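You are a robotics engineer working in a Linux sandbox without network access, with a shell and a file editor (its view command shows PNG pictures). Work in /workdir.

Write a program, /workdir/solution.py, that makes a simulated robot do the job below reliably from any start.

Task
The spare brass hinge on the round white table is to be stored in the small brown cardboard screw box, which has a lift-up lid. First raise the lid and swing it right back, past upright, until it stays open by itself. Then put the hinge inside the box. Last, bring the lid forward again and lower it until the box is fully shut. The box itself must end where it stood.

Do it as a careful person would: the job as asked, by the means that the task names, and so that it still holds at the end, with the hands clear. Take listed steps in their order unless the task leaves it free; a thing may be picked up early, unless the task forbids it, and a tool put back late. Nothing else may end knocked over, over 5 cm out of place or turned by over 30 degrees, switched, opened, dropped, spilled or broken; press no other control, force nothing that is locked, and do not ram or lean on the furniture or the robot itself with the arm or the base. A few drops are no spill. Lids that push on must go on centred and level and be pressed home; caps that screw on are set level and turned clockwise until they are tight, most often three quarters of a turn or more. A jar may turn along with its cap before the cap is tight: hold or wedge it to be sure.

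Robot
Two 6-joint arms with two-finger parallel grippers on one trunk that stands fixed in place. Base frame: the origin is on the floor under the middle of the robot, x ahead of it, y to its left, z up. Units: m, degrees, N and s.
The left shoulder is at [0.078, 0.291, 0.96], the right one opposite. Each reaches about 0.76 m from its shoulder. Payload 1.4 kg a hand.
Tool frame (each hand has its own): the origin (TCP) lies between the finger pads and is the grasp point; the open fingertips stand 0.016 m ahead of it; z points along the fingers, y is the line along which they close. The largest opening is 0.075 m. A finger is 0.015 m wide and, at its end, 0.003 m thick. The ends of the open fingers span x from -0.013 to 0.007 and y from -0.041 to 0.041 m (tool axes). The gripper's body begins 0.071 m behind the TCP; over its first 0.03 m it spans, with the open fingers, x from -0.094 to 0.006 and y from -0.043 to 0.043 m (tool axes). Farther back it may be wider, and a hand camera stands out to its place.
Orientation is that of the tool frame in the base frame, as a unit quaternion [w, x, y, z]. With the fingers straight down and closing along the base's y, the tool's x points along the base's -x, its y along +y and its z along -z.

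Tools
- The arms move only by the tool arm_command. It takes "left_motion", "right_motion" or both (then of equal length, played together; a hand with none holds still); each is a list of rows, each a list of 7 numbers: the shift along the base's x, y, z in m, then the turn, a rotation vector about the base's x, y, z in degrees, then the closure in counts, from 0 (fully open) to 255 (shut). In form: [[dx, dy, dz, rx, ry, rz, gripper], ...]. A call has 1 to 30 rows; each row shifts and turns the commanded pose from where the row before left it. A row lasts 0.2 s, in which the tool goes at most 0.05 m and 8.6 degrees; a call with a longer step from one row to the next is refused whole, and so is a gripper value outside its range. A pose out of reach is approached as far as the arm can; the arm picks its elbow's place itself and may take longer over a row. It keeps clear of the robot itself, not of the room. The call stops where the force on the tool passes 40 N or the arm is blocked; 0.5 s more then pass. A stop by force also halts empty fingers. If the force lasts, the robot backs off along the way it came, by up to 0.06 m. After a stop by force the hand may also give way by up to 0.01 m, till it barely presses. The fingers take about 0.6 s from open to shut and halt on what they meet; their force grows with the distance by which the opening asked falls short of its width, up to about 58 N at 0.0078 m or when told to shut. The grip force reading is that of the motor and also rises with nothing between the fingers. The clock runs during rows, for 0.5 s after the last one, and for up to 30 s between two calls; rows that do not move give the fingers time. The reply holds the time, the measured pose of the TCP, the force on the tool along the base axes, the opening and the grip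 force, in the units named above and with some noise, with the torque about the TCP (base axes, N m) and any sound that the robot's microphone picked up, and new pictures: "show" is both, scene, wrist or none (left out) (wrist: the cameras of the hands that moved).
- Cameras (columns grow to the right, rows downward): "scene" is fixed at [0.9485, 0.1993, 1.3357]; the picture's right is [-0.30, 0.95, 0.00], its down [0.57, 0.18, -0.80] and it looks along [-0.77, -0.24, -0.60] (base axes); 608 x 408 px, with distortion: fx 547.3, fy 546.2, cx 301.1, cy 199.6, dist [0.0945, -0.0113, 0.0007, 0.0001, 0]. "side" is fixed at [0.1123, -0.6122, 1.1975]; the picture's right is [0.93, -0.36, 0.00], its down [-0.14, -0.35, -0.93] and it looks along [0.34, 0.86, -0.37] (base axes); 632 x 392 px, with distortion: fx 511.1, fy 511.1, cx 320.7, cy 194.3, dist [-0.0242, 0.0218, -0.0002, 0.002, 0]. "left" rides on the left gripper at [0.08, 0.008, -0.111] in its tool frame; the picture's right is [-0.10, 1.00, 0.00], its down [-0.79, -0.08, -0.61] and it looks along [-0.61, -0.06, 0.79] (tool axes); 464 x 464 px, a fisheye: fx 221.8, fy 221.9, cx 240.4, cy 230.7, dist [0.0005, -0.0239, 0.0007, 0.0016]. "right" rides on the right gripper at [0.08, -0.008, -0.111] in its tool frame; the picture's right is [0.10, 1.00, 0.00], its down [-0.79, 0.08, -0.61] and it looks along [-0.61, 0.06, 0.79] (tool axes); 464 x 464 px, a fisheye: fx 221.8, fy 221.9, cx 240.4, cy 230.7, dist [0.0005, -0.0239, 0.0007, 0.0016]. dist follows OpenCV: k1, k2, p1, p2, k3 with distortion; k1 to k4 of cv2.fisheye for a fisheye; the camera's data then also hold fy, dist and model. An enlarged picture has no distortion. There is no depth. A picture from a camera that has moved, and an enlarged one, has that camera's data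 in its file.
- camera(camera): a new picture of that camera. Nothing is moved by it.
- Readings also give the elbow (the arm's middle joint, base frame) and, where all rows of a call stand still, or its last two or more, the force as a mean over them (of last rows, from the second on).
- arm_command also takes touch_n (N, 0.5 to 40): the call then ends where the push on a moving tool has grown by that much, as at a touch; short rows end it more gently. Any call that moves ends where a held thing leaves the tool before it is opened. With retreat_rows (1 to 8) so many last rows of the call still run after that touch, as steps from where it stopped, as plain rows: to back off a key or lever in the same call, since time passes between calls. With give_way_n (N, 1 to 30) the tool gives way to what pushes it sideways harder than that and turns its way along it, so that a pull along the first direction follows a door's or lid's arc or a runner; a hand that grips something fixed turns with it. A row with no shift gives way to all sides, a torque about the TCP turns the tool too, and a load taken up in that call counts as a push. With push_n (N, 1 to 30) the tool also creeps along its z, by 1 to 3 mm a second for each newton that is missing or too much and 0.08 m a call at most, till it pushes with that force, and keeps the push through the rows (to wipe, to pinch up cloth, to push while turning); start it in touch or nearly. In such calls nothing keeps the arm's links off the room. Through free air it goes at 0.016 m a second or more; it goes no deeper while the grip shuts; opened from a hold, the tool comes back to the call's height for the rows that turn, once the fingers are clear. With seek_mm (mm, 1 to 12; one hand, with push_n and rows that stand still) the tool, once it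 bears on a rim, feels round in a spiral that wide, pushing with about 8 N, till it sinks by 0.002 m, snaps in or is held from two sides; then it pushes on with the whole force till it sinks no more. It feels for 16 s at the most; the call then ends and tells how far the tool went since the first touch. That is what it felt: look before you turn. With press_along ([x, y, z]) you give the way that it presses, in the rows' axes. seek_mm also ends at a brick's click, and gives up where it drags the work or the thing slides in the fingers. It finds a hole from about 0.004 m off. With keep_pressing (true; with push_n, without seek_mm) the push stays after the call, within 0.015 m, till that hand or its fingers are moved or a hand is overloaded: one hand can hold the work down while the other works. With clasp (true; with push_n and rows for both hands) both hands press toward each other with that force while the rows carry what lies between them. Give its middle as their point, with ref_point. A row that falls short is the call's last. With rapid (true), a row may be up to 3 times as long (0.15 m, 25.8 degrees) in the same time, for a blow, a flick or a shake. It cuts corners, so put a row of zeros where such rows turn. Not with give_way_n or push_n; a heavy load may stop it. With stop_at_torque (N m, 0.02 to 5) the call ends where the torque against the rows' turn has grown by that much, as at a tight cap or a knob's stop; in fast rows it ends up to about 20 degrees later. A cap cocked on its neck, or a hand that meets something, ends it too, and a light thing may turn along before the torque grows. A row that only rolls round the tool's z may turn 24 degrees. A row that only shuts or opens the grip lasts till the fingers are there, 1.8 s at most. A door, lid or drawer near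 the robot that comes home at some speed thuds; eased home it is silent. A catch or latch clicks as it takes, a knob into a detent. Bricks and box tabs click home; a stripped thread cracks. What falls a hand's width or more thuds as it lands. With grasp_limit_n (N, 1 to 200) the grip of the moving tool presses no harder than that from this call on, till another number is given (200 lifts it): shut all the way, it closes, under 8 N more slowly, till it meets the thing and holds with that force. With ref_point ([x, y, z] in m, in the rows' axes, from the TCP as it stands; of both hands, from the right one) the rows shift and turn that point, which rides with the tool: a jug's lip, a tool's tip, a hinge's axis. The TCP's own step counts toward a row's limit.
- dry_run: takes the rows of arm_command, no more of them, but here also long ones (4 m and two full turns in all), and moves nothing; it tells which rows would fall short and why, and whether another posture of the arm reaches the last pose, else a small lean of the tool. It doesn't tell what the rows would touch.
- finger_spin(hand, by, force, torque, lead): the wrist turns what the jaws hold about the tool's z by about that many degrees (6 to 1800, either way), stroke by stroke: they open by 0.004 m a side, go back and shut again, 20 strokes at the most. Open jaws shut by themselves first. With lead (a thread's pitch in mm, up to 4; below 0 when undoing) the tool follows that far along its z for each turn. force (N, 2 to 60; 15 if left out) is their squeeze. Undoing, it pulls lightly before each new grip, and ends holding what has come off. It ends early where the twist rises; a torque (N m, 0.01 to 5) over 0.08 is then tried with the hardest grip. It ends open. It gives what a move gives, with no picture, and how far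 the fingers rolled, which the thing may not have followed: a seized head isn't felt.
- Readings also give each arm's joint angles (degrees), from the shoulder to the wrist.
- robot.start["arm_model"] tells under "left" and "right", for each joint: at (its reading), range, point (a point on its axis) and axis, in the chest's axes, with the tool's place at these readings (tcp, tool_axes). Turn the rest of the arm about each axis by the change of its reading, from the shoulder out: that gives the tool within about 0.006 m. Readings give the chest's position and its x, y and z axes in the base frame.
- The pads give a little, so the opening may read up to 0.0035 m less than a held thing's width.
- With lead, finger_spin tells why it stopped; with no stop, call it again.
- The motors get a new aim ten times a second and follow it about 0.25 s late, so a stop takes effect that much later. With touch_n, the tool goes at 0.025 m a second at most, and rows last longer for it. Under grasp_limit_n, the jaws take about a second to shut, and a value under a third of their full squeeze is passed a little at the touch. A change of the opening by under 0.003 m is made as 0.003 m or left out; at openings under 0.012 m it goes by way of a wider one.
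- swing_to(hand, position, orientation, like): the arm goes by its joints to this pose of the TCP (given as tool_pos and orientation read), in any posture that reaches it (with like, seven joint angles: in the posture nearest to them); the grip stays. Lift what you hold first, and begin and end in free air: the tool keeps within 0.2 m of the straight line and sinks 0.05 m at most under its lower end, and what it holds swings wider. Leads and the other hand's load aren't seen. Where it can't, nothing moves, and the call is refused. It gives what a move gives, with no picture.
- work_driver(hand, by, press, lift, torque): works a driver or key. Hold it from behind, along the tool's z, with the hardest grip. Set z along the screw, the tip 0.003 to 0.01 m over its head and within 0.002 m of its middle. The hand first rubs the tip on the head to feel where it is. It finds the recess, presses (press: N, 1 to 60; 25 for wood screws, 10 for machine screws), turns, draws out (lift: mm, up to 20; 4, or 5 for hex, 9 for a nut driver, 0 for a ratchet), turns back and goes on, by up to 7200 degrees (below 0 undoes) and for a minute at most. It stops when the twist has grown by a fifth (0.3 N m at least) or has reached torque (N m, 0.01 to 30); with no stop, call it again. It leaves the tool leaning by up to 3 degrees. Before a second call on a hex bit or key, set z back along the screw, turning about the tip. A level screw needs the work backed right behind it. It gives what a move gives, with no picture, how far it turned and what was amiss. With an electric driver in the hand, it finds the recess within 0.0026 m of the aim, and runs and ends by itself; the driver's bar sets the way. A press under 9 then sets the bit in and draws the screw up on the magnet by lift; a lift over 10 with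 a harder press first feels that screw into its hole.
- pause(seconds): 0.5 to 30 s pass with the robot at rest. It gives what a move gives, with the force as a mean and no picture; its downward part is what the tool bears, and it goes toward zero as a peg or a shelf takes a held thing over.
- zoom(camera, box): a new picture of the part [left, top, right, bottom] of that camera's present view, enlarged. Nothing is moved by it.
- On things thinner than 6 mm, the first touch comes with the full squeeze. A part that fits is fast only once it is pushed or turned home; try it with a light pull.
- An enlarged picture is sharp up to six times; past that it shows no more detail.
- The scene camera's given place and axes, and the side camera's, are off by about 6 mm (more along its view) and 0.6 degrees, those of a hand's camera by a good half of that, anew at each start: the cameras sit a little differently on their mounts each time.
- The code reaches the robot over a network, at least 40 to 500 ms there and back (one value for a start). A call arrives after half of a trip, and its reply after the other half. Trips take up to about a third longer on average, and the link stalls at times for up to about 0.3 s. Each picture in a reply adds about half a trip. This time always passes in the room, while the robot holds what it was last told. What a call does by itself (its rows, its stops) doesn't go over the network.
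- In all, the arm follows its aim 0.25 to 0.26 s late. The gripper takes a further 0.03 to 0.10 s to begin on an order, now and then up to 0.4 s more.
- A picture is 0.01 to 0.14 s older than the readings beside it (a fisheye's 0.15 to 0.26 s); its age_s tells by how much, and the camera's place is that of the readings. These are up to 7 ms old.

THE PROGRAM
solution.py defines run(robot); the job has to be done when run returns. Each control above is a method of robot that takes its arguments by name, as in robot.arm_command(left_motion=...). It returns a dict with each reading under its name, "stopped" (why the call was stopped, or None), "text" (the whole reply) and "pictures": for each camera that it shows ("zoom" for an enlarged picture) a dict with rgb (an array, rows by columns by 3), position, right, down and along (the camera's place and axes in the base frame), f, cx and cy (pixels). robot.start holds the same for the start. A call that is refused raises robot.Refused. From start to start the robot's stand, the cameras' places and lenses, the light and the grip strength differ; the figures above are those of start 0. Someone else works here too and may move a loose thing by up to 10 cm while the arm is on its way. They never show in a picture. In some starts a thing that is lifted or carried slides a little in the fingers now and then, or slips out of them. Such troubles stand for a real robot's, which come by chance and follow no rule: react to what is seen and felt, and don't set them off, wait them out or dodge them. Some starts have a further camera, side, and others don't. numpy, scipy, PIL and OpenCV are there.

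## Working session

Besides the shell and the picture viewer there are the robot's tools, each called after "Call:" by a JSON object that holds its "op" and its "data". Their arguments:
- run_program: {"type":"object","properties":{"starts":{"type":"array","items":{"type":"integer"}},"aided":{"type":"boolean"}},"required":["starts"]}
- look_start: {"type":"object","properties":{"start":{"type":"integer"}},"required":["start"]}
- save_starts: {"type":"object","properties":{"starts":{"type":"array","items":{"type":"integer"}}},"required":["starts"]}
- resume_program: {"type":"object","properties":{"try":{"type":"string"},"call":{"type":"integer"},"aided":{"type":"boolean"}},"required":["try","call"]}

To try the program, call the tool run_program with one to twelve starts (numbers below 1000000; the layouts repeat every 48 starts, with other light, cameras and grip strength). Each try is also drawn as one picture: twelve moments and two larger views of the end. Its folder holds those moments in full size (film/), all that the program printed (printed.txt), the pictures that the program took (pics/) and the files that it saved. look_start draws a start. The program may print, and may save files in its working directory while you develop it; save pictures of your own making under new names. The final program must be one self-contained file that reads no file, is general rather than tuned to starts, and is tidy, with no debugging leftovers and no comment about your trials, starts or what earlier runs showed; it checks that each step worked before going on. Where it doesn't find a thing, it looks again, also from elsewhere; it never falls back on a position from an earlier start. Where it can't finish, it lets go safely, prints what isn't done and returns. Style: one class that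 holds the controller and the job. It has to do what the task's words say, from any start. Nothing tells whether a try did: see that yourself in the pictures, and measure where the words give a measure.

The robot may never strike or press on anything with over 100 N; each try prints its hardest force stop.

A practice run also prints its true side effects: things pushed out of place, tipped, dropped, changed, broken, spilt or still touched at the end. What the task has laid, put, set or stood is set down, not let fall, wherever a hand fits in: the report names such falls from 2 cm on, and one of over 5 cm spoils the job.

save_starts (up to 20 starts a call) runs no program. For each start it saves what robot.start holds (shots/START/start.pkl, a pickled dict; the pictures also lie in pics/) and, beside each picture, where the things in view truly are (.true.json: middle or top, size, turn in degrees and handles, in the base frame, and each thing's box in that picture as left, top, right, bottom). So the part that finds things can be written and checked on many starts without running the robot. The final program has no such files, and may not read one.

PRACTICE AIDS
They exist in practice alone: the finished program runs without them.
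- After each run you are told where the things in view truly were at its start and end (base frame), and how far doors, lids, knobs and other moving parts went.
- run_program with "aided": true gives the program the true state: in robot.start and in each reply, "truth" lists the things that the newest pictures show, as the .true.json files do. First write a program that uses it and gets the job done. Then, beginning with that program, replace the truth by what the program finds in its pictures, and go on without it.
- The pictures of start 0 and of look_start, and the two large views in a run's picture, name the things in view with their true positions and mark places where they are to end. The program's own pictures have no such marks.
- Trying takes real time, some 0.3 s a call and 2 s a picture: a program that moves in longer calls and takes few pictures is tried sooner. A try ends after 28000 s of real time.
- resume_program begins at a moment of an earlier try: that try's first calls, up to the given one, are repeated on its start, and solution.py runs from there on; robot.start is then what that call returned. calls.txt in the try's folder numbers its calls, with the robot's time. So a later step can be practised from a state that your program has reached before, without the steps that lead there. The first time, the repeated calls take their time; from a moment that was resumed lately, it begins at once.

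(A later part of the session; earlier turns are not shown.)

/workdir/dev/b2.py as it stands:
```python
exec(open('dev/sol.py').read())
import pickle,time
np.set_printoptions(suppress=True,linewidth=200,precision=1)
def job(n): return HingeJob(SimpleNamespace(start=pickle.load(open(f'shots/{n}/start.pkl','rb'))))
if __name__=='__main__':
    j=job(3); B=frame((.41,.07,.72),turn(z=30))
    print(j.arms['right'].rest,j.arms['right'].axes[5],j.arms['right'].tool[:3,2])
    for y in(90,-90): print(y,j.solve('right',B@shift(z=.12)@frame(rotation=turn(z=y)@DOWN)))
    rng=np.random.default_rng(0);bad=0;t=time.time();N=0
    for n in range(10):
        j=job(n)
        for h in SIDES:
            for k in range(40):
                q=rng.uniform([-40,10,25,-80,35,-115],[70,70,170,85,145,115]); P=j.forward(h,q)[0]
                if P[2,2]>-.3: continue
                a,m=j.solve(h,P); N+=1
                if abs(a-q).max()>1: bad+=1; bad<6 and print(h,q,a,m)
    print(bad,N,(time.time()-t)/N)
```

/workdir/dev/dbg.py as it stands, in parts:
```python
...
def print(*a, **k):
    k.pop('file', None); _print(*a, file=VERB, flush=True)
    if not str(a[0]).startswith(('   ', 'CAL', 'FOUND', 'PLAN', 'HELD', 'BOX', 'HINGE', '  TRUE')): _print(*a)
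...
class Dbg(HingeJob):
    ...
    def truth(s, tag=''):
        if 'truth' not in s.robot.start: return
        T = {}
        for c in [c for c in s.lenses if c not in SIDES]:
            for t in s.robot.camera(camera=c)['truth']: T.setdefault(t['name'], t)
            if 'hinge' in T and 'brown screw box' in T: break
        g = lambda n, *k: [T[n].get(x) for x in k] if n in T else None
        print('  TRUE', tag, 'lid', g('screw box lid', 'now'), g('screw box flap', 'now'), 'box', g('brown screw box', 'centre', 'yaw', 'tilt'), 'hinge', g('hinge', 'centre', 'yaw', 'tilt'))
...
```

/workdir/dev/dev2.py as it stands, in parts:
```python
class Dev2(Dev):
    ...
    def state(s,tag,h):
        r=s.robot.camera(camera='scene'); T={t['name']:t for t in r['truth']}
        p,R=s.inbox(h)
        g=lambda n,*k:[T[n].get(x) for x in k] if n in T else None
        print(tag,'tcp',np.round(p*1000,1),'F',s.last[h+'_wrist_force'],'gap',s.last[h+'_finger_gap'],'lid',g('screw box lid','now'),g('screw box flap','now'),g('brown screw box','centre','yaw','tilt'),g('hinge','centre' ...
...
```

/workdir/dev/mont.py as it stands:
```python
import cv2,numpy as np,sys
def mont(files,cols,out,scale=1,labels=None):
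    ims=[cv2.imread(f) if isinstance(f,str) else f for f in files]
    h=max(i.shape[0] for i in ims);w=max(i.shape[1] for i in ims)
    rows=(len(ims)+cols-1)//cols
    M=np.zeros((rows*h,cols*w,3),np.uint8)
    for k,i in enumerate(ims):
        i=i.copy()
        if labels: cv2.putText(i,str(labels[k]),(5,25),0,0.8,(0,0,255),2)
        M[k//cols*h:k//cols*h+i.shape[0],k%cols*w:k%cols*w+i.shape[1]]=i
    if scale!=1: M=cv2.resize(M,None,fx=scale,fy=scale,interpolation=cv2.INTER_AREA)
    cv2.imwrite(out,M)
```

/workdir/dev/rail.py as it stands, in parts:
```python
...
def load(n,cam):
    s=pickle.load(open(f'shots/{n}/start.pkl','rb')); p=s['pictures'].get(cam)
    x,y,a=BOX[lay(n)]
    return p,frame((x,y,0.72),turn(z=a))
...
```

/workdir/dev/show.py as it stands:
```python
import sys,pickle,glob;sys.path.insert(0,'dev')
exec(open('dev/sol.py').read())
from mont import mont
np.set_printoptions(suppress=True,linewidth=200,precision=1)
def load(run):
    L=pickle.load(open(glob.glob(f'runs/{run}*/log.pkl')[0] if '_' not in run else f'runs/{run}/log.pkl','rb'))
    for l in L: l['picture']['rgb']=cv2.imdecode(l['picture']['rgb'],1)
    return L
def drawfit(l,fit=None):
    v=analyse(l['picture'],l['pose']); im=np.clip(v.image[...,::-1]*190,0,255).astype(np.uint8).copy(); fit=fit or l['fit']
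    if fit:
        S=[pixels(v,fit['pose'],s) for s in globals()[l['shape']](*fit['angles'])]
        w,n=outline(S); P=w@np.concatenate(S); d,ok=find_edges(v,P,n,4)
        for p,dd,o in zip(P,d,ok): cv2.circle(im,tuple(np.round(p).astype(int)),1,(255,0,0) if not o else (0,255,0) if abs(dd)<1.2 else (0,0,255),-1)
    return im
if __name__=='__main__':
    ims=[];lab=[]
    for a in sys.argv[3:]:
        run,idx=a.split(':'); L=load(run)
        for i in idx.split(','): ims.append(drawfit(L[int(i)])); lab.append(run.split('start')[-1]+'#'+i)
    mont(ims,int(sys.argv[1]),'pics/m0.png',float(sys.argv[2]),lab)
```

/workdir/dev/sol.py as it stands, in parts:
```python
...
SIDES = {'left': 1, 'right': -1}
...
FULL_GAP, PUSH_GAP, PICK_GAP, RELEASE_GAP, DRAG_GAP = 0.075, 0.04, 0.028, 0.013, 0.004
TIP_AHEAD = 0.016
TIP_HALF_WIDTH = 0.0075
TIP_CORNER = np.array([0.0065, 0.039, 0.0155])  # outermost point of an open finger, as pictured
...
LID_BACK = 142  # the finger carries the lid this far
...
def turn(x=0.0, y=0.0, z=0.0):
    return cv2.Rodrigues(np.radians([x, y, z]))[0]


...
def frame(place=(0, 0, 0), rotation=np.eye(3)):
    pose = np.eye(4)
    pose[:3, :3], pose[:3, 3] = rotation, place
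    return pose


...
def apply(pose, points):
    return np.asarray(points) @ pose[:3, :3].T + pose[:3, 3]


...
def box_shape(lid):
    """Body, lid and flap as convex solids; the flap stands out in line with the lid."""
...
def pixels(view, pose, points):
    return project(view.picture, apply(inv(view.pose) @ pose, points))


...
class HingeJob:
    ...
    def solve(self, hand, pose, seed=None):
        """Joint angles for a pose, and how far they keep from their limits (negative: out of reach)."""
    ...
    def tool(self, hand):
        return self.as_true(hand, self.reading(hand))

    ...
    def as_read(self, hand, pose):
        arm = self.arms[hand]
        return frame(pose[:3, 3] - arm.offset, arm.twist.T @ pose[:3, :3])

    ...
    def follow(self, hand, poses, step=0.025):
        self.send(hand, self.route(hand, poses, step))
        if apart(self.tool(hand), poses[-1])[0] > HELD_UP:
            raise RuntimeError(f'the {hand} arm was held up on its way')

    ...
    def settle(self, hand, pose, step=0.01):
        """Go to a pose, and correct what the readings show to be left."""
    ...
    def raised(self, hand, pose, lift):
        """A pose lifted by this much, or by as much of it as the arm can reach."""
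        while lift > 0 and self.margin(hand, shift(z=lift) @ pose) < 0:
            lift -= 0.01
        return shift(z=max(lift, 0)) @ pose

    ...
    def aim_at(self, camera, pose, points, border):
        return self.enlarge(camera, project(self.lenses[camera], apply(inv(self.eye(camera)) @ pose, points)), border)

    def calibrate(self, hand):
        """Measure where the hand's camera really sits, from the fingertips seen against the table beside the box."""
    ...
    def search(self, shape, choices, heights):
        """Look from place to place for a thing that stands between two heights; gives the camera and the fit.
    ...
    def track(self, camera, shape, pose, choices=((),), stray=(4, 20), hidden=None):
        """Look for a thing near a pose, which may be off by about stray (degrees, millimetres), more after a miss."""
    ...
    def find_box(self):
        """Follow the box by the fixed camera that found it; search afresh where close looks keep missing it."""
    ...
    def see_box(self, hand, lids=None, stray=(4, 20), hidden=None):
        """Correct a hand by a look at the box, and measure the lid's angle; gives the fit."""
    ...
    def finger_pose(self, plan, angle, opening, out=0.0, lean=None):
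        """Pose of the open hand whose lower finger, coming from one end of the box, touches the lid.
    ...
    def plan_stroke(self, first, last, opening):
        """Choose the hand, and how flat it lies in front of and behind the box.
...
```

```bash
cd /workdir; cp dev/sol.py solution.py; f=runs/069_start9051/verbose.txt; grep -v 'fit#' $f | cut -c1-210 | sed -n '1,32p'; echo ...; n=$(grep -n 'STROKE right (62' $f | head -1 | cut -d: -f1); sed -n "$((n-2)),$((n+32))p" $f | cut -c1-260
```

```text
FOUND box scene [ 371. -200.  723.] [  0.3   0.4 -14.5] 1.0 1.0
BOX [0.371, -0.2, 0.723] yaw -14.5 0.0 scene off [0. 0.]
   dry 1 ['every row is in reach']
STROKE left (70, 68) 26
   go l t=14 [-44.7 212.4 150. ] err [-1.3 -0.3  2.3] [-0.1  0.2  0.2] lag [ 0.2  0.8 -0.2 -0.2 -0.1 -0.5] Fz 1.0 gap 0.075
   go l t=16 [-26.8 248.1 150. ] err [0.7 0.7 0.9] [ 0.3 -0.   0.3] lag [-0.2  0.4  0.2 -0.8 -0.1 -0.6] Fz -1.0 gap 0.075
CAL left [-5.8  0.9 -0.1]
   go l t=21 [ 48.6 114.9 158.7] err [0.8 0.2 0.7] [ 0.2 -0.1  0. ] lag [ 0.2  0.7 -0.  -1.  -0.5  0.6] Fz 2.7 gap 0.075
   corr left [-24.4  -8.4   9.8] [ 0.6 -6.4  1.4] tot [-25.7  -2.    9.8] [-1.  -6.3  1.4]
   go l t=24 [ 48.6 114.9 108.7] err [ 2.9 -0.   4.9] [ 0.2 -0.3  0.3] lag [-0.2  1.   0.3 -0.2 -0.7 -0.4] Fz 0.2 gap 0.075
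   corr left [-2.1 -2.4 -6.6] [ 0.3  1.5 -1. ] tot [-28.3  -3.8   3.2] [-0.4 -5.   0.4]
   go l t=28 [48.6 84.9 78.7] err [-2.1  0.4 -0.5] [0.1 0.3 0. ] lag [ 0.2  1.2 -0.8  0.   0.3  0.2] Fz 2.8 gap 0.075
   corr left [-2.4  4.7  5.7] [-0.3 -1.4  0.9] tot [-29.4   1.3   8.9] [-1.  -6.3  1.3]
   go l t=30 [48.6 69.9 78.7] err [1.  0.  2.3] [0.2 0.2 0.2] lag [ 0.2  0.7  0.3 -0.7  0.1  0.3] Fz 1.4 gap 0.075
   go l t=33 [48.6 44.9 78.7] err [ 1.6 -0.7  0. ] [-0.1 -0.6 -0.2] lag [ 0.2 -0.2  1.4 -0.8  0.4  0.5] Fz -0.2 gap 0.075
   go l t=42 [-85.   43.  137.1] err [-0.2 -0.   1.9] [-0.  -0.5  0.1] lag [ 0.2  0.3  0.  -0.1  0.1 -0.2] Fz 0.7 gap 0.075
   go l t=45 [-71.5 103.3 150.5] err [ 0.1 -0.3 -2.2] [0.6 0.4 0.2] lag [-0.3 -0.9  0.8 -0.4 -0.8 -0.1] Fz -2.1 gap 0.075
   go l t=45 [ 10.6  94.3 151. ] err [-81.9   8.7  -2.7] [-27.9  -1.2  -3.3] lag [-0.3 -0.9  0.8 -0.4 -0.8 -0.1] Fz -2.1 gap 0.075
   FAIL swing_lid a pose is beyond the reach of the left arm
Setback: a pose is beyond the reach of the left arm.
  TRUE let go lid [-0.0] [4.1] box [[0.374, -0.216, 0.745], 69.0, 0] hinge [[0.314, -0.351, 0.723], 45.0, 0]
BOX [0.371, -0.211, 0.723] yaw -20.1 -1.3 scene off [10.9  5.6]
   dry 1 ['every row is in reach']
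STROKE right (70, 68) 18
   go r t=55 [ -50. -190.  150.] err [-0.6  0.6 -1.1] [0.1 0.1 0.1] lag [-0.3  0.6  0.3 -0.2 -0.2  0.2] Fz 2.1 gap 0.075
   go r t=58 [ -50. -230.  150.] err [-1.   0.5 -0.9] [-0.   0.2 -0.1] lag [-0.3  0.6 -0.6  0.3 -0.1 -0.4] Fz -0.1 gap 0.075
CAL right [ 3.8  1.5 -1.8]
   go r t=61 [ 10.6 -94.3 151. ] err [-0.3 -0.9 -1.6] [-0.3 -0.   0. ] lag [ 0.2  0.6 -0.6 -0.2 -0.6  0.3] Fz -0.4 gap 0.075
   corr right [-2.3  7.6  2.8] [-0.3  1.6  2.8] tot [0.4 7.9 2.8] [0.3 1.6 2.8]
   FAIL swing_lid the lid stood at -1 degrees
Setback: the lid stood at -1 degrees.
  TRUE let go lid [-0.0] [4.1] box [[0.374, -0.216, 0.745], 69.0, 0] hinge [[0.314, -0.351, 0.723], 45.0, 0]
...
BOX [0.367, -0.21, 0.723] yaw -20.5 147.5 scene off [10.5  6. ]
   dry 10 ["right hand would fall short: row 6, 7, 8, 9, 10, 11, 12 (row 6: the arm would meet the robot's body; short by ", "right hand would fall short: row 5, 6, 7, 8, 9 (row 5: the arm would meet the robot's body; short by 0.009 m a", "right hand would fal
STROKE right (62, 50) 19
CAL right [ 3.8  1.5 -1.8]
   go r t=203 [ -95.9 -100.2  178.4] err [ 4.7 -6.5  6.3] [-4.5  0.4  2.5] lag [0. 0. 0. 0. 0. 0.] Fz -0.1 gap 0.075
   FAIL swing_lid the right arm stopped: out of reach
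Setback: the right arm stopped: out of reach.
  TRUE let go lid [146.4] [2.0] box [[0.372, -0.214, 0.745], 69.0, 0] hinge [[0.36, -0.209, 0.735], 159.0, 0]
   fit#33 box n=131 share 0.59 purity 0.87 [145.3]
BOX [0.367, -0.21, 0.723] yaw -20.5 147.5 scene off [10.5  6. ]
   dry 10 ["right hand would fall short: row 6, 7, 8, 9, 10, 11, 12 (row 6: the arm would meet the robot's body; short by ", "right hand would fall short: row 5, 6, 7, 8, 9 (row 5: the arm would meet the robot's body; short by 0.01 m an", "right hand would fal
STROKE right (62, 50) 19
CAL right [ 3.8  1.5 -1.8]
   go r t=212 [ -95.9 -100.2  178.4] err [ 4.4 -8.4  8.2] [-5.2  0.2  2.8] lag [0. 0. 0. 0. 0. 0.] Fz 1.3 gap 0.075
   FAIL swing_lid the right arm stopped: out of reach
Setback: the right arm stopped: out of reach.
  TRUE let go lid [146.4] [2.0] box [[0.372, -0.214, 0.745], 69.0, 0] hinge [[0.36, -0.209, 0.735], 159.0, 0]
   fit#34 box n=134 share 0.61 purity 0.88 [145.]
BOX [0.367, -0.21, 0.723] yaw -20.5 147.5 scene off [10.6  6. ]
   dry 9 ["right hand would fall short: row 5, 6, 7, 8, 9 (row 5: the arm would meet the robot's body; short by 0.01 m an", "right hand would fall short: row 5, 6, 7, 8, 9, 10 (row 5: the arm would meet the robot's body; short by 0.029", "right hand would fall
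STROKE right (62, 50) 19
CAL right [ 3.8  1.5 -1.8]
   go r t=222 [ -95.9 -100.2  178.4] err [ 5.7 -7.5  6.1] [-4.4  0.1  2.5] lag [0. 0. 0. 0. 0. 0.] Fz 3.2 gap 0.075
   FAIL swing_lid the right arm stopped: out of reach
Setback: the right arm stopped: out of reach.
  TRUE let go lid [146.4] [2.0] box [[0.372, -0.214, 0.745], 69.0, 0] hinge [[0.36, -0.209, 0.735], 159.0, 0]
   fit#35 box n=133 share 0.60 purity 0.88 [145.]
BOX [0.367, -0.21, 0.723] yaw -20.5 147.5 scene off [10.5  6. ]
   dry 8 ["right hand would fall short: row 5, 6, 7, 8, 9, 10 (row 5: the arm would meet the robot's body; short by 0.031", "right hand would fall short: row 5, 6, 7, 8, 9, 10 (row 5: the arm would meet the robot's body; short by 0.043", "right hand would fall
STROKE right (62, 50) 19
CAL right [ 3.8  1.5 -1.8]
   go r t=232 [ -95.9 -100.2  178.4] err [ 4.3 -6.3  8. ] [-4.5  0.6  2.4] lag [0. 0. 0. 0. 0. 0.] Fz 1.4 gap 0.075
   FAIL swing_lid the right arm stopped: out of reach
Setback: the right arm stopped: out of reach.
  TRUE let go lid [146.4] [2.0] box [[0.372, -0.214, 0.745], 69.0, 0] hinge [[0.36, -0.209, 0.735], 159.0, 0]
```

```bash
cd /workdir; f=runs/069_start9051/verbose.txt; grep 'fit#' $f | head -11; python3 dev/show.py 3 0.9 069_start9051:6,7,8; ls runs/069_start9051/pics | head -40 | tr '\n' ' '; grep -h -A1 'CAL' runs/0[45]*/verbose.txt | grep CAL | awk '{$1="";print}' | sort -u | shuf -n 14 --random-source=dev/sol.py
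```

```text
   fit#0 box n=173 share 1.00 purity 1.00 [0.4]
   fit#1 box n=88 share 0.77 purity 0.90 [-0.]
   fit#2 box n=60 share 0.26 purity 0.83 [-0.1]
   fit#3 box n=70 share 0.28 purity 0.99 [-0.]
   fit#4 box n=57 share 0.33 purity 1.00 [0.]
   fit#5 box n=136 share 0.89 purity 0.98 [-0.9]
   fit#6 box n=133 share 0.89 purity 0.97 [-2.5]
   fit#7 box n=164 share 0.92 purity 0.96 [-1.3]
   fit#8 box n=116 share 1.00 purity 1.00 [0.1]
   fit#9 box n=76 share 1.00 purity 1.00 [-1.2]
   fit#10 box n=166 share 1.00 purity 1.00 [0.2]
000_left.json 000_left.png 000_right.json 000_right.png 000_scene.json 000_scene.png 000_side.json 000_side.png 002_scene.json 002_scene.png 003_zoom.json 003_zoom.png 004_zoom.json 004_zoom.png 005_zoom.json 005_zoom.png 006_zoom.json 006_zoom.png 007_zoom.json 007_zoom.png 008_zoom.json 008_zoom.png 016_zoom.json 016_zoom.png 019_zoom.json 019_zoom.png 023_zoom.json 023_zoom.png 026_zoom.json 026_zoom.png 030_zoom.json 030_zoom.png 042_scene.json 042_scene.png 044_zoom.json 044_zoom.png 049_zoom.json 049_zoom.png 052_zoom.json 052_zoom.png  left [-1.6 -1.6 -3.6]
 left [-1.3 -1.6 -3.6]
 left [ 0.2 0.5 -0.2]
 right [-1.8 1. 2.3]
 left [-0.7 -0.3 -0.7]
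 right [ 1.6 -4. 4. ]
 right [ 4.2 -0.8 -4. ]
 right [-3.7 0.6 2.4]
 right [ 1. 0.4 -0.9]
 right [-3. -2.8 1. ]
 left [ 0.7 -1.2 -0.8]
 right [ 4.5 -0.1 3.3]
 left [-3.8 3.6 2.1]
 right [-4.1 3.2 5.4]
```

View /workdir/pics/m0.png

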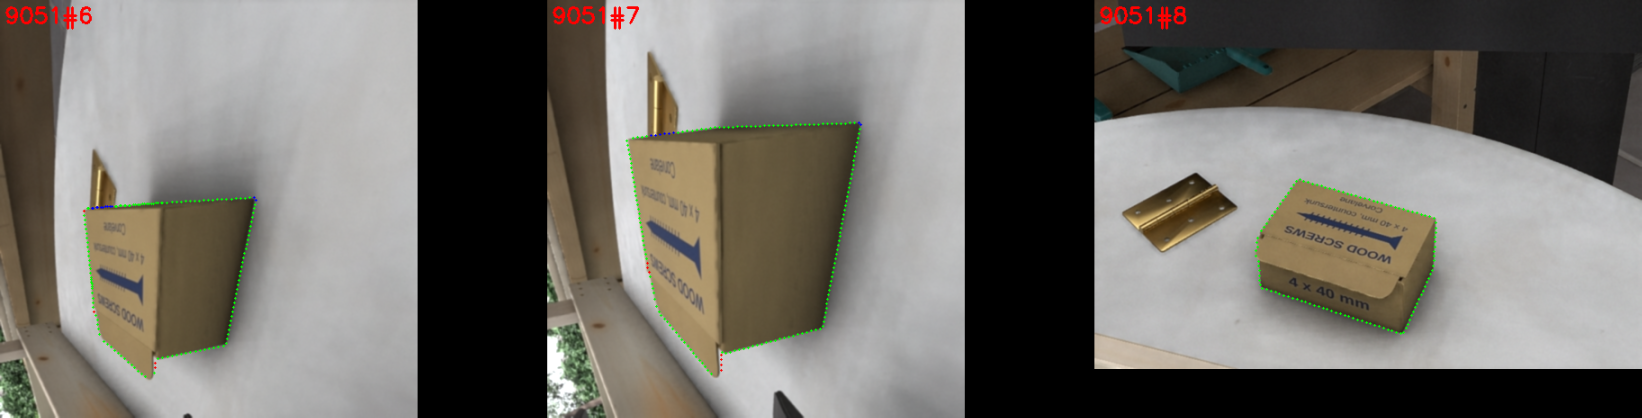

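```bash
cd /workdir; cat > dev/m41.py <<'E'
def MAIN(j):
    j.find_box()
    plan = j.plan_stroke(-10, LID_BACK, True); hand = plan.hand
    j.calibrate(hand)
    for lift in (0.05, 0):
        j.follow(hand, [j.raised(hand, plan.poses[0], lift)]); j.see_box(hand)
    first=-10
    j.settle(hand, j.finger_pose(plan, first, True, 0.04))
    j.see_box(hand, stray=(2, 8))
    side=SIDES[hand]; edge=[TIP_HALF_WIDTH, side*FULL_GAP/2, TIP_AHEAD]
    def peek(tag):
        fit = j.track(hand, box_shape, j.box, [(0,)], (2, 8))
        print('PEEK', tag, 'believed', apply(inv(j.box)@j.tool(hand), edge)*1000, 'seen', fit and apply(inv(fit.pose)@j.tool(hand), edge)*1000)
        v=j.aim_at(hand, j.tool(hand), np.array([edge])+[[-.02,-.02,0],[.02,.02,0]], 0.3)
        im=v.picture['rgb'][...,::-1].copy()
        for p in pixels(v, j.tool(hand), [TIP_CORNER*[1,side,1], edge]): cv2.circle(im, tuple(np.round(p).astype(int)), 2, (0,0,255), -1)
        cv2.imwrite(f'peek{tag}.png', im)
        v=j.aim_at('scene', j.box, box_shape(0)[0], 0.1); cv2.imwrite(f'sc{tag}.png', v.picture['rgb'][...,::-1])
    peek(40)
    j.settle(hand, j.finger_pose(plan, first, True, 0.025)); peek(25)
    j.follow(hand, [j.finger_pose(plan, first, True)], 0.005); peek(0)
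    j.truth()
E
cat dev/sol.py dev/dbg.py dev/m41.py > solution.py
```

```text
(no output)
```

Call:
{"op": "run_program", "data": {"starts": [9051,7035], "aided": true}}

```text
start 9051: the program ran to its end; ended at 39 s after 41 calls; force stops 0; side effects: none; picture: runs/070_start9051/film.png
truly, at the start (base frame, m): screw box lid middle [0.372, -0.204, 0.771], turned to -0.0 degrees (shut 0.0, open 150.0); hinge middle [0.314, -0.351, 0.723], turned 45.0 degrees; brown screw box middle [0.375, -0.205, 0.745], turned 75.0 degrees; screw box flap middle [0.415, -0.216, 0.77], turned to 4.0 degrees (shut 90.0, open 0.0)
truly, at the end (base frame, m): screw box lid middle [0.37, -0.215, 0.771], turned to -0.0 degrees (shut 0.0, open 150.0); hinge middle [0.314, -0.351, 0.723], turned 45.0 degrees; brown screw box middle [0.372, -0.216, 0.745], turned 69.0 degrees; screw box flap middle [0.411, -0.231, 0.77], turned to 4.1 degrees (shut 90.0, open 0.0); mud kitchen frame middle [0.74, -0.287, 0.72], turned 76.0 degrees; round garden table middle [0.643, -0.298, 0.36], turned 45.0 degrees
truly, parts that move: screw box lid turns from 0 (shut) to 150 (open) degrees: -0 at the start, -0 to -0 on the way, -0 at the end; screw box flap turns from 90 (shut) to 0 (open) degrees: 4 at the start, 4 to 4.1 on the way, 4.1 at the end
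STROKE left (70, 68) 26
PEEK 40 believed [38.4 86.5 43.3] seen [38.3 86.6 43.4]
PEEK 25 believed [39.2 67.5 36.9] seen [34.2 68.9 37. ]
PEEK 0 believed [38.7 42.8 29.6] seen [17.6 61.7 32.5]

start 7035: the program ran to its end; ended at 49 s after 40 calls; force stops 0; side effects: none; picture: runs/070_start7035/film.png
truly, at the start (base frame, m): screw box lid middle [0.372, -0.204, 0.771], turned to -0.0 degrees (shut 0.0, open 150.0); hinge middle [0.314, -0.351, 0.723], turned 45.0 degrees; brown screw box middle [0.375, -0.205, 0.745], turned 75.0 degrees; screw box flap middle [0.415, -0.216, 0.77], turned to 4.0 degrees (shut 90.0, open 0.0)
truly, at the end (base frame, m): screw box lid middle [0.373, -0.216, 0.771], turned to -0.0 degrees (shut 0.0, open 150.0); hinge middle [0.314, -0.351, 0.723], turned 45.0 degrees; brown screw box middle [0.375, -0.217, 0.745], turned 68.0 degrees; screw box flap middle [0.413, -0.232, 0.77], turned to 4.1 degrees (shut 90.0, open 0.0); mud kitchen frame middle [0.741, -0.287, 0.72], turned 76.0 degrees; round garden table middle [0.643, -0.298, 0.36], turned 45.0 degrees
truly, parts that move: screw box lid turns from 0 (shut) to 150 (open) degrees: -0 at the start, -0 to -0 on the way, -0 at the end; screw box flap turns from 90 (shut) to 0 (open) degrees: 4 at the start, 4 to 4.1 on the way, 4.1 at the end
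STROKE left (70, 68) 24
PEEK 40 believed [38.9 85.5 39.4] seen [39.1 85.4 39.4]
PEEK 25 believed [39.2 67.6 34.6] seen [34.8 68.8 35.7]
PEEK 0 believed [41.9 42.7 35.4] seen [14.3 62.2 39.9]
```

```bash
cd /workdir; python3 - <<'E'
import glob,re,collections
C=collections.Counter()
for f in sorted(glob.glob('runs/0[4-6]*/verbose.txt')):
    t=open(f).read(); b=re.search(r'BOX \[(\S+), (\S+),',t); S=re.findall(r'STROKE (\w+) \((\d+), (\d+)\)',t)
    if not b or not S or 'LID' not in t: continue
    x,y=float(b[1]),float(b[2]); L='L1' if y<-.1 else 'L0' if x>.435 else 'L3' if x>.385 else 'L2'
    C[L,S[0][0][0]+S[0][2],S[-1][0][0]+S[-1][2]]+=1
print(sorted(C.items()))
E
cat > dev/m41.py <<'E'
def MAIN(j):
    j.find_box()
    plan = j.plan_stroke(-10, LID_BACK, True); hand = plan.hand
    j.calibrate(hand)
    for lift in (0.05, 0):
        j.follow(hand, [j.raised(hand, plan.poses[0], lift)]); j.see_box(hand)
    first=-10
    side=SIDES[hand]; edge=[TIP_HALF_WIDTH, side*FULL_GAP/2, TIP_AHEAD]
    at=lambda: apply(inv(j.box)@j.tool(hand), edge)*1000
    out_=[]
    for out in (0.04, 0.027, 0.024, 0.024, 0.0):
        if out: j.settle(hand, j.finger_pose(plan, first, True, out))
        else: j.follow(hand, [j.finger_pose(plan, first, True)], 0.005)
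        a=at(); f=j.see_box(hand, stray=(2, 8)); out_.append('%s>%s %.2f' % (np.round(a), np.round(at()), f.share))
    print('PEEK', ' | '.join(out_).replace('. ', ' ').replace('.]', ']'))
E
cat dev/sol.py dev/dbg.py dev/m41.py > solution.py
```

```text
[(('L0', 'l68', 'l55'), 1), (('L0', 'l68', 'l62'), 4), (('L0', 'l68', 'l68'), 8), (('L1', 'l68', 'l68'), 8), (('L1', 'l68', 'r50'), 1), (('L1', 'l68', 'r68'), 2), (('L1', 'r68', 'l68'), 1), (('L1', 'r68', 'r55'), 1), (('L2', 'l50', 'l50'), 2), (('L2', 'l50', 'r36'), 1), (('L2', 'l50', 'r42'), 2), (('L2', 'l50', 'r50'), 1), (('L2', 'l55', 'l42'), 1), (('L2', 'l55', 'r55'), 1), (('L2', 'l62', 'l42'), 1), (('L3', 'l62', 'l55'), 1), (('L3', 'l62', 'l62'), 1), (('L3', 'l62', 'l68'), 1), (('L3', 'l62', 'r42'), 1), (('L3', 'l62', 'r68'), 1), (('L3', 'l68', 'l50'), 7), (('L3', 'l68', 'l55'), 6), (('L3', 'l68', 'l68'), 1)]
```

Call:
{"op": "run_program", "data": {"starts": [9051,7035,7020,9031,9025,9026], "aided": true}}

```text
start 9051: the program ran to its end; ended at 39 s after 36 calls; force stops 0; side effects: none; picture: runs/071_start9051/film.png
truly, at the start (base frame, m): screw box lid middle [0.372, -0.204, 0.771], turned to -0.0 degrees (shut 0.0, open 150.0); hinge middle [0.314, -0.351, 0.723], turned 45.0 degrees; brown screw box middle [0.375, -0.205, 0.745], turned 75.0 degrees; screw box flap middle [0.415, -0.216, 0.77], turned to 4.0 degrees (shut 90.0, open 0.0)
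truly, at the end (base frame, m): screw box lid middle [0.372, -0.204, 0.771], turned to -0.0 degrees (shut 0.0, open 150.0); hinge middle [0.314, -0.351, 0.723], turned 45.0 degrees; brown screw box middle [0.375, -0.205, 0.745], turned 75.0 degrees; screw box flap middle [0.415, -0.216, 0.77], turned to 4.0 degrees (shut 90.0, open 0.0); mud kitchen frame middle [0.74, -0.287, 0.72], turned 76.0 degrees; round garden table middle [0.643, -0.298, 0.36], turned 45.0 degrees
truly, parts that move: screw box lid turns from 0 (shut) to 150 (open) degrees: -0 at the start, -0 to -0 on the way, -0 at the end; screw box flap turns from 90 (shut) to 0 (open) degrees: 4 at the start, 4 to 4 on the way, 4 at the end
STROKE left (70, 68) 26
~~~~~~~~^^^^^^^^^^^^^^^^^^^^^^^^^^^^^^^^^^^^^^^^^^^^^^^^^
  File "solution.py", line 1097, in follow
    try: super().follow(hand, poses, step)
         ~~~~~~~~~~~~~~^^^^^^^^^^^^^^^^^^^
  File "solution.py", line 468, in follow
    self.send(hand, self.route(hand, poses, step))
                    ~~~~~~~~~~^^^^^^^^^^^^^^^^^^^
  File "solution.py", line 455, in route
    raise RuntimeError(f'a pose is beyond the reach of the {hand} arm')
RuntimeError: a pose is beyond the reach of the left arm

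start 7035: the program ran to its end; ended at 41 s after 30 calls; force stops 0; side effects: none; picture: runs/071_start7035/film.png
truly, at the start (base frame, m): screw box lid middle [0.372, -0.204, 0.771], turned to -0.0 degrees (shut 0.0, open 150.0); hinge middle [0.314, -0.351, 0.723], turned 45.0 degrees; brown screw box middle [0.375, -0.205, 0.745], turned 75.0 degrees; screw box flap middle [0.415, -0.216, 0.77], turned to 4.0 degrees (shut 90.0, open 0.0)
truly, at the end (base frame, m): screw box lid middle [0.372, -0.204, 0.771], turned to -0.0 degrees (shut 0.0, open 150.0); hinge middle [0.314, -0.351, 0.723], turned 45.0 degrees; brown screw box middle [0.375, -0.205, 0.745], turned 75.0 degrees; screw box flap middle [0.415, -0.216, 0.77], turned to 4.0 degrees (shut 90.0, open 0.0); mud kitchen frame middle [0.741, -0.287, 0.72], turned 76.0 degrees; round garden table middle [0.643, -0.298, 0.36], turned 45.0 degrees
truly, parts that move: screw box lid turns from 0 (shut) to 150 (open) degrees: -0 at the start, -0 to -0 on the way, -0 at the end; screw box flap turns from 90 (shut) to 0 (open) degrees: 4 at the start, 4 to 4 on the way, 4 at the end
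STROKE left (70, 68) 24
low(hand, [aim], step)
    ~~~~~~~~~~~^^^^^^^^^^^^^^^^^^^
  File "solution.py", line 1097, in follow
    try: super().follow(hand, poses, step)
         ~~~~~~~~~~~~~~^^^^^^^^^^^^^^^^^^^
  File "solution.py", line 468, in follow
    self.send(hand, self.route(hand, poses, step))
                    ~~~~~~~~~~^^^^^^^^^^^^^^^^^^^
  File "solution.py", line 455, in route
    raise RuntimeError(f'a pose is beyond the reach of the {hand} arm')
RuntimeError: a pose is beyond the reach of the left arm

start 7020: the program ran to its end; ended at 35 s after 35 calls; force stops 0; side effects: none; picture: runs/071_start7020/film.png
truly, at the start (base frame, m): screw box lid middle [0.458, 0.069, 0.771], turned to -0.0 degrees (shut 0.0, open 150.0); hinge middle [0.52, -0.076, 0.723], turned 90.0 degrees; brown screw box middle [0.46, 0.07, 0.745], turned 120.0 degrees; screw box flap middle [0.496, 0.091, 0.77], turned to 4.0 degrees (shut 90.0, open 0.0)
truly, at the end (base frame, m): screw box lid middle [0.458, 0.069, 0.771], turned to -0.0 degrees (shut 0.0, open 150.0); hinge middle [0.52, -0.076, 0.723], turned 90.0 degrees; brown screw box middle [0.46, 0.07, 0.745], turned 120.0 degrees; screw box flap middle [0.496, 0.091, 0.77], turned to 4.0 degrees (shut 90.0, open 0.0); mud kitchen frame middle [0.776, 0.271, 0.72], turned 121.0 degrees; corner block middle [0.13, -0.645, 0.822], turned 98.0 degrees; short rail middle [0.41, -0.65, 0.81], turned -179.0 degrees; long rail middle [0.565, -0.531, 0.83], turned 180.0 degrees; round garden table middle [0.715, 0.194, 0.36], turned 90.0 degrees; long rail middle [0.58, -0.528, 0.81], turned -180.0 degrees; corner block middle [0.055, -0.65, 0.822], turned 85.0 degrees
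truly, parts that move: screw box lid turns from 0 (shut) to 150 (open) degrees: -0 at the start, -0 to -0 on the way, -0 at the end; screw box flap turns from 90 (shut) to 0 (open) degrees: 4 at the start, 4 to 4 on the way, 4 at the end
STROKE left (70, 68) 18
PEEK [41 83 37]>[44 85 36] 0.89 | [42 70 37]>[42 70 37] 0.93 | [41 66 37]>[42 66 37] 0.91 | [41 66 36]>[41 66 36] 0.91 | [42 40 40]>[42 40 40] 0.90

start 9031: the program ran to its end; ended at 34 s after 35 calls; force stops 0; side effects: none; picture: runs/071_start9031/film.png
truly, at the start (base frame, m): screw box lid middle [0.408, 0.069, 0.771], turned to -0.0 degrees (shut 0.0, open 150.0); hinge middle [0.47, -0.076, 0.723], turned 90.0 degrees; brown screw box middle [0.41, 0.07, 0.745], turned 120.0 degrees; screw box flap middle [0.446, 0.091, 0.77], turned to 4.0 degrees (shut 90.0, open 0.0)
truly, at the end (base frame, m): screw box lid middle [0.408, 0.069, 0.771], turned to -0.0 degrees (shut 0.0, open 150.0); hinge middle [0.47, -0.076, 0.723], turned 90.0 degrees; brown screw box middle [0.41, 0.07, 0.745], turned 120.0 degrees; screw box flap middle [0.446, 0.091, 0.77], turned to 4.0 degrees (shut 90.0, open 0.0); long rail middle [0.515, -0.531, 0.83], turned 180.0 degrees; mud kitchen frame middle [0.726, 0.271, 0.72], turned 121.0 degrees; long rail middle [0.53, -0.528, 0.81], turned -180.0 degrees; short rail middle [0.36, -0.65, 0.81], turned -179.0 degrees; round garden table middle [0.665, 0.194, 0.36], turned 90.0 degrees; corner block middle [0.08, -0.645, 0.822], turned 98.0 degrees; corner block middle [0.005, -0.65, 0.822], turned 85.0 degrees
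truly, parts that move: screw box lid turns from 0 (shut) to 150 (open) degrees: -0 at the start, -0 to -0 on the way, -0 at the end; screw box flap turns from 90 (shut) to 0 (open) degrees: 4 at the start, 4 to 4 on the way, 4 at the end
STROKE left (70, 68) 6
PEEK [41 82 38]>[41 82 37] 0.92 | [40 69 38]>[40 69 38] 0.90 | [39 66 37]>[39 66 37] 0.91 | [40 66 37]>[39 65 37] 0.92 | [42 43 39]>[43 44 39] 0.92

start 9025: the program ran to its end; ended at 41 s after 30 calls; force stops 0; side effects: none; picture: runs/071_start9025/film.png
truly, at the start (base frame, m): screw box lid middle [0.372, -0.204, 0.771], turned to -0.0 degrees (shut 0.0, open 150.0); hinge middle [0.314, -0.351, 0.723], turned 45.0 degrees; brown screw box middle [0.375, -0.205, 0.745], turned 75.0 degrees; screw box flap middle [0.415, -0.216, 0.77], turned to 4.0 degrees (shut 90.0, open 0.0)
truly, at the end (base frame, m): screw box lid middle [0.372, -0.204, 0.771], turned to -0.0 degrees (shut 0.0, open 150.0); hinge middle [0.314, -0.351, 0.723], turned 45.0 degrees; brown screw box middle [0.375, -0.205, 0.745], turned 75.0 degrees; screw box flap middle [0.415, -0.216, 0.77], turned to 4.0 degrees (shut 90.0, open 0.0); mud kitchen frame middle [0.74, -0.287, 0.72], turned 76.0 degrees; round garden table middle [0.643, -0.298, 0.36], turned 45.0 degrees
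truly, parts that move: screw box lid turns from 0 (shut) to 150 (open) degrees: -0 at the start, -0 to -0 on the way, -0 at the end; screw box flap turns from 90 (shut) to 0 (open) degrees: 4 at the start, 4 to 4 on the way, 4 at the end
STROKE left (70, 68) 20
PEEK [41 82 38]>[42 85 38] 0.90 | [41 69 39]>[41 69 39] 0.91 | [43 66 40]>[43 66 40] 0.92 | [41 65 38]>[41 66 38] 0.91 | [42 42 39]>[42 42 39] 0.90

start 9026: the program ran to its end; ended at 43 s after 34 calls; force stops 0; side effects: none; picture: runs/071_start9026/film.png
truly, at the start (base frame, m): screw box lid middle [0.358, 0.019, 0.771], turned to -0.0 degrees (shut 0.0, open 150.0); hinge middle [0.42, -0.126, 0.723], turned 90.0 degrees; brown screw box middle [0.36, 0.02, 0.745], turned 120.0 degrees; screw box flap middle [0.396, 0.041, 0.77], turned to 4.0 degrees (shut 90.0, open 0.0)
truly, at the end (base frame, m): screw box lid middle [0.358, 0.019, 0.771], turned to -0.0 degrees (shut 0.0, open 150.0); hinge middle [0.42, -0.126, 0.723], turned 90.0 degrees; brown screw box middle [0.36, 0.02, 0.745], turned 120.0 degrees; screw box flap middle [0.396, 0.041, 0.77], turned to 4.0 degrees (shut 90.0, open 0.0); long rail middle [0.465, -0.581, 0.83], turned 180.0 degrees; mud kitchen frame middle [0.676, 0.221, 0.72], turned 121.0 degrees; long rail middle [0.48, -0.578, 0.81], turned -180.0 degrees; round garden table middle [0.615, 0.144, 0.36], turned 90.0 degrees; short rail middle [0.31, -0.7, 0.81], turned -179.0 degrees
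truly, parts that move: screw box lid turns from 0 (shut) to 150 (open) degrees: -0 at the start, -0 to -0 on the way, -0 at the end; screw box flap turns from 90 (shut) to 0 (open) degrees: 4 at the start, 4 to 4 on the way, 4 at the end
STROKE left (62, 50) 8
PEEK [40 82 37]>[40 83 35] 0.91 | [40 70 38]>[38 69 38] 0.90 | [41 65 37]>[43 67 37] 0.91 | [41 65 38]>[41 64 38] 0.91 | [40 42 37]>[40 42 37] 0.87
```

```bash
cd /workdir; for s in 9051 7035; do grep -v 'fit#' runs/071_start$s/verbose.txt | sed -n '/CAL/,/Traceback\|~~~/p' | grep -v '~~\|File\|hand, ' | cut -c1-170 | tail -n +6; done
```

```text
   go l t=28 [48.6 84.9 78.7] err [0.7 0.6 2.4] [-0.1 -0.5  0.1] lag [ 0.3  1.3 -1.3  0.3  0.2  0.2] Fz 4.4 gap 0.075
   corr left [-0.4  1.8  0.1] [-0.4  1.1 -0.3] tot [-31.1   1.3   6.7] [-0.7 -5.2  0.8]
   go l t=31 [48.6 71.9 78.7] err [ 1.  -0.   1.9] [-0.1 -0.2  0.1] lag [ 0.2  0.9 -0.4 -0.3  0.2  0.2] Fz -1.0 gap 0.075
   corr left [0.5 0.  0.5] [-0.2  0.5 -0.1] tot [-30.6   1.2   7.2] [-0.8 -4.7  0.7]
   go l t=33 [48.6 68.9 78.7] err [-0.3  0.6  0.1] [-0.1  0.4 -0. ] lag [ 0.3  0.5  0.6 -0.7  0.5  0.1] Fz 2.3 gap 0.075
   corr left [-2.1  1.3  2.7] [-0.1 -1.5  0.7] tot [-32.4   3.    9.9] [-1.2 -6.2  1.4]
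   go l t=36 [48.6 68.9 78.7] err [ -4.2   1.7 -13.4] [0.7 1.7 0.2] lag [ 0.2 -0.6 -0.3 -0.3 -0.5 -0.2] Fz -4.7 gap 0.075
   go l t=38 [51.1 67.9 86.7] err [-2.   0.8 -6.5] [0.5 1.4 0.2] lag [ 0.2 -1.8  0.7 -1.1 -0.4 -0.2] Fz -2.7 gap 0.075
   corr left [-11.8   4.3  -0.1] [ 0.2  0.1 -0.1] tot [-42.8  10.1   9.8] [-1.  -6.1  1.3]
   go l t=39 [48.6 44.9 78.7] err [-11.9  28.5   0.4] [0.7 1.7 0. ] lag [ 0.2 -2.   0.9 -1.4 -0.4 -0.1] Fz -5.0 gap 0.075
   go l t=33 [48.6 84.9 78.7] err [1.6 0.8 2.5] [-0.  -0.6 -0. ] lag [ 0.3  0.8 -0.1 -0.7  0.3  0.7] Fz 1.9 gap 0.075
   go l t=34 [47.6 84.4 77.2] err [0.1 0.4 0.3] [-0.1 -0.3  0. ] lag [ 0.2  1.  -0.1  0.2  0.3  0.3] Fz 1.8 gap 0.075
   corr left [-1.4  3.   1.7] [-0.4  0.1  0.3] tot [-32.6  -7.1   2.4] [-0.7 -6.   1.3]
   go l t=38 [48.6 71.9 78.7] err [1.2 0.2 0.8] [0.1 0.2 0.3] lag [ 0.2  0.7 -0.2  0.1  0.1 -0.1] Fz 2.0 gap 0.075
   corr left [-3.6  0.9  0.8] [-0.2  0.   0. ] tot [-35.9  -5.4   3.2] [-0.8 -6.   1.3]
   go l t=41 [48.6 68.9 78.7] err [ -6.7   2.7 -18.9] [ 0.8  2.7 -0. ] lag [ 0.3 -1.8  1.  -1.7  0.3  0.1] Fz -5.1 gap 0.075
   go l t=41 [52.6 67.2 90. ] err [-10.7   4.3 -30.2] [ 0.8  2.7 -0. ] lag [ 0.3 -1.8  1.  -1.7  0.3  0.1] Fz -5.1 gap 0.075
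```

Call:
{"op": "save_starts", "data": {"starts": [9051,7035,9025,9026]}}

```text
shots/9051: start.pkl, pics/000_scene.true.json, pics/000_right.true.json, pics/000_left.true.json, pics/000_side.true.json
shots/7035: start.pkl, pics/000_scene.true.json, pics/000_right.true.json, pics/000_left.true.json, pics/000_side.true.json
shots/9025: start.pkl, pics/000_scene.true.json, pics/000_right.true.json, pics/000_left.true.json, pics/000_side.true.json
shots/9026: start.pkl, pics/000_scene.true.json, pics/000_right.true.json, pics/000_left.true.json, pics/000_side.true.json
```

```bash
cd /workdir; cp dev/sol.py solution.py; cat > dev/t3.py <<'E'
exec(open('dev/b2.py').read().split("if __name__")[0])
for n,offs in ((9051,[((0,0,0),(0,0,0)),((-31,1.3,6.7),(-.7,-5.2,.8)),((-32.4,3,9.9),(-1.2,-6.2,1.4)),((-42.8,10,9.8),(-1,-6.1,1.3))]),):
    j=job(n); j.box=frame((.371,-.2,.723),turn(z=-14.5)); print(j.arms['left'].points[1], j.state['chest position'], j.arms['left'].limits.T)
    for o,t in offs:
        a=j.arms['left']; a.offset=np.array(o)/1000; a.twist=turn(*t)
        plan=SimpleNamespace(hand='left',leans=(70,68))
        for P in (j.finger_pose(plan,-10,True,.024),j.finger_pose(plan,-10,True,0),j.finger_pose(plan,80,True,0),j.finger_pose(plan,60,True,.07,lean=40)):
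            q,m=j.solve('left',j.as_read('left',P),a.rest); print(o,q,round(m))
    a=j.arms['right']; plan=SimpleNamespace(hand='right',leans=(70,68))
    for P in (j.finger_pose(plan,-10,True,.024),j.finger_pose(plan,142,True,0)): print(j.solve('right',P,a.rest))
E
python3 dev/t3.py; grep -h 'corr' runs/071_start9025/verbose.txt | tail -1; python3 - <<'E'
import pickle
s=pickle.load(open('/workdir/shots/9051/start.pkl','rb')); print(s['arm_model']['left']['range'])
E
```

```text
[0.1 0.3 1. ] [0.0, -0.0001, 0.9597] [[-148.  -88.   32.  -88.    2. -118.]
 [ 173.  118.  175.   88.  178.  118.]]
(0, 0, 0) [33.9 70.8 66.4 -5.8 31.2 53. ] 29
(0, 0, 0) [36.3 72.7 63.  -6.7 33.  55.9] 31
(0, 0, 0) [39.1 49.5 88.  -9.5 34.5 57.2] 33
(0, 0, 0) [37.6 55.  58.  45.3 55.5 34.9] 26
(-31, 1.3, 6.7) [32.  83.3 41.3 12.  27.7 52.5] 9
(-31, 1.3, 6.7) [34.3 86.2 35.9 11.6 29.3 55.8] 4
(-31, 1.3, 6.7) [36.7 57.6 73.9  1.1 30.4 57.1] 28
(-31, 1.3, 6.7) [35.2 78.3 14.6 71.3 52.1 32.4] -90
(-32.4, 3, 9.9) [32.  86.9 34.2 17.3 27.2 51.7] 2
(-32.4, 3, 9.9) [34.3 91.  26.3 18.  28.7 55.2] -6
(-32.4, 3, 9.9) [36.7 59.3 71.1  3.8 29.8 56.6] 28
(-32.4, 3, 9.9) [35.2 82.4  7.4 76.  51.8 31.7] -90
(-42.8, 10, 9.8) [32.1 96.9 13.8 26.5 27.4 52.7] -90
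(-42.8, 10, 9.8) [ 34.3 101.    5.7  27.4  28.9  56.1] -90
(-42.8, 10, 9.8) [36.6 62.2 65.4  6.2 29.8 56.8] 28
(-42.8, 10, 9.8) [35.2 84.   4.6 76.4 51.7 32.2] -90
(array([-23.1,  49.1, 107.6,  33. ,  20.3, -10.4]), np.float64(18.310941924138405))
(array([-20.1,  21. , 140. ,  31.6,  22.4, -13.6]), np.float64(20.39740301203912))
   corr left [-0.2 -0.3 -0.3] [0. 0. 0.] tot [  2.9   1.  -13.9] [-0.1 -5.6 -0.5]
[[-148.0, 173.0], [-88.0, 118.0], [0.0, 0.0], [2.0, 175.0], [-88.0, 88.0], [2.0, 178.0], [-118.0, 118.0]]
```

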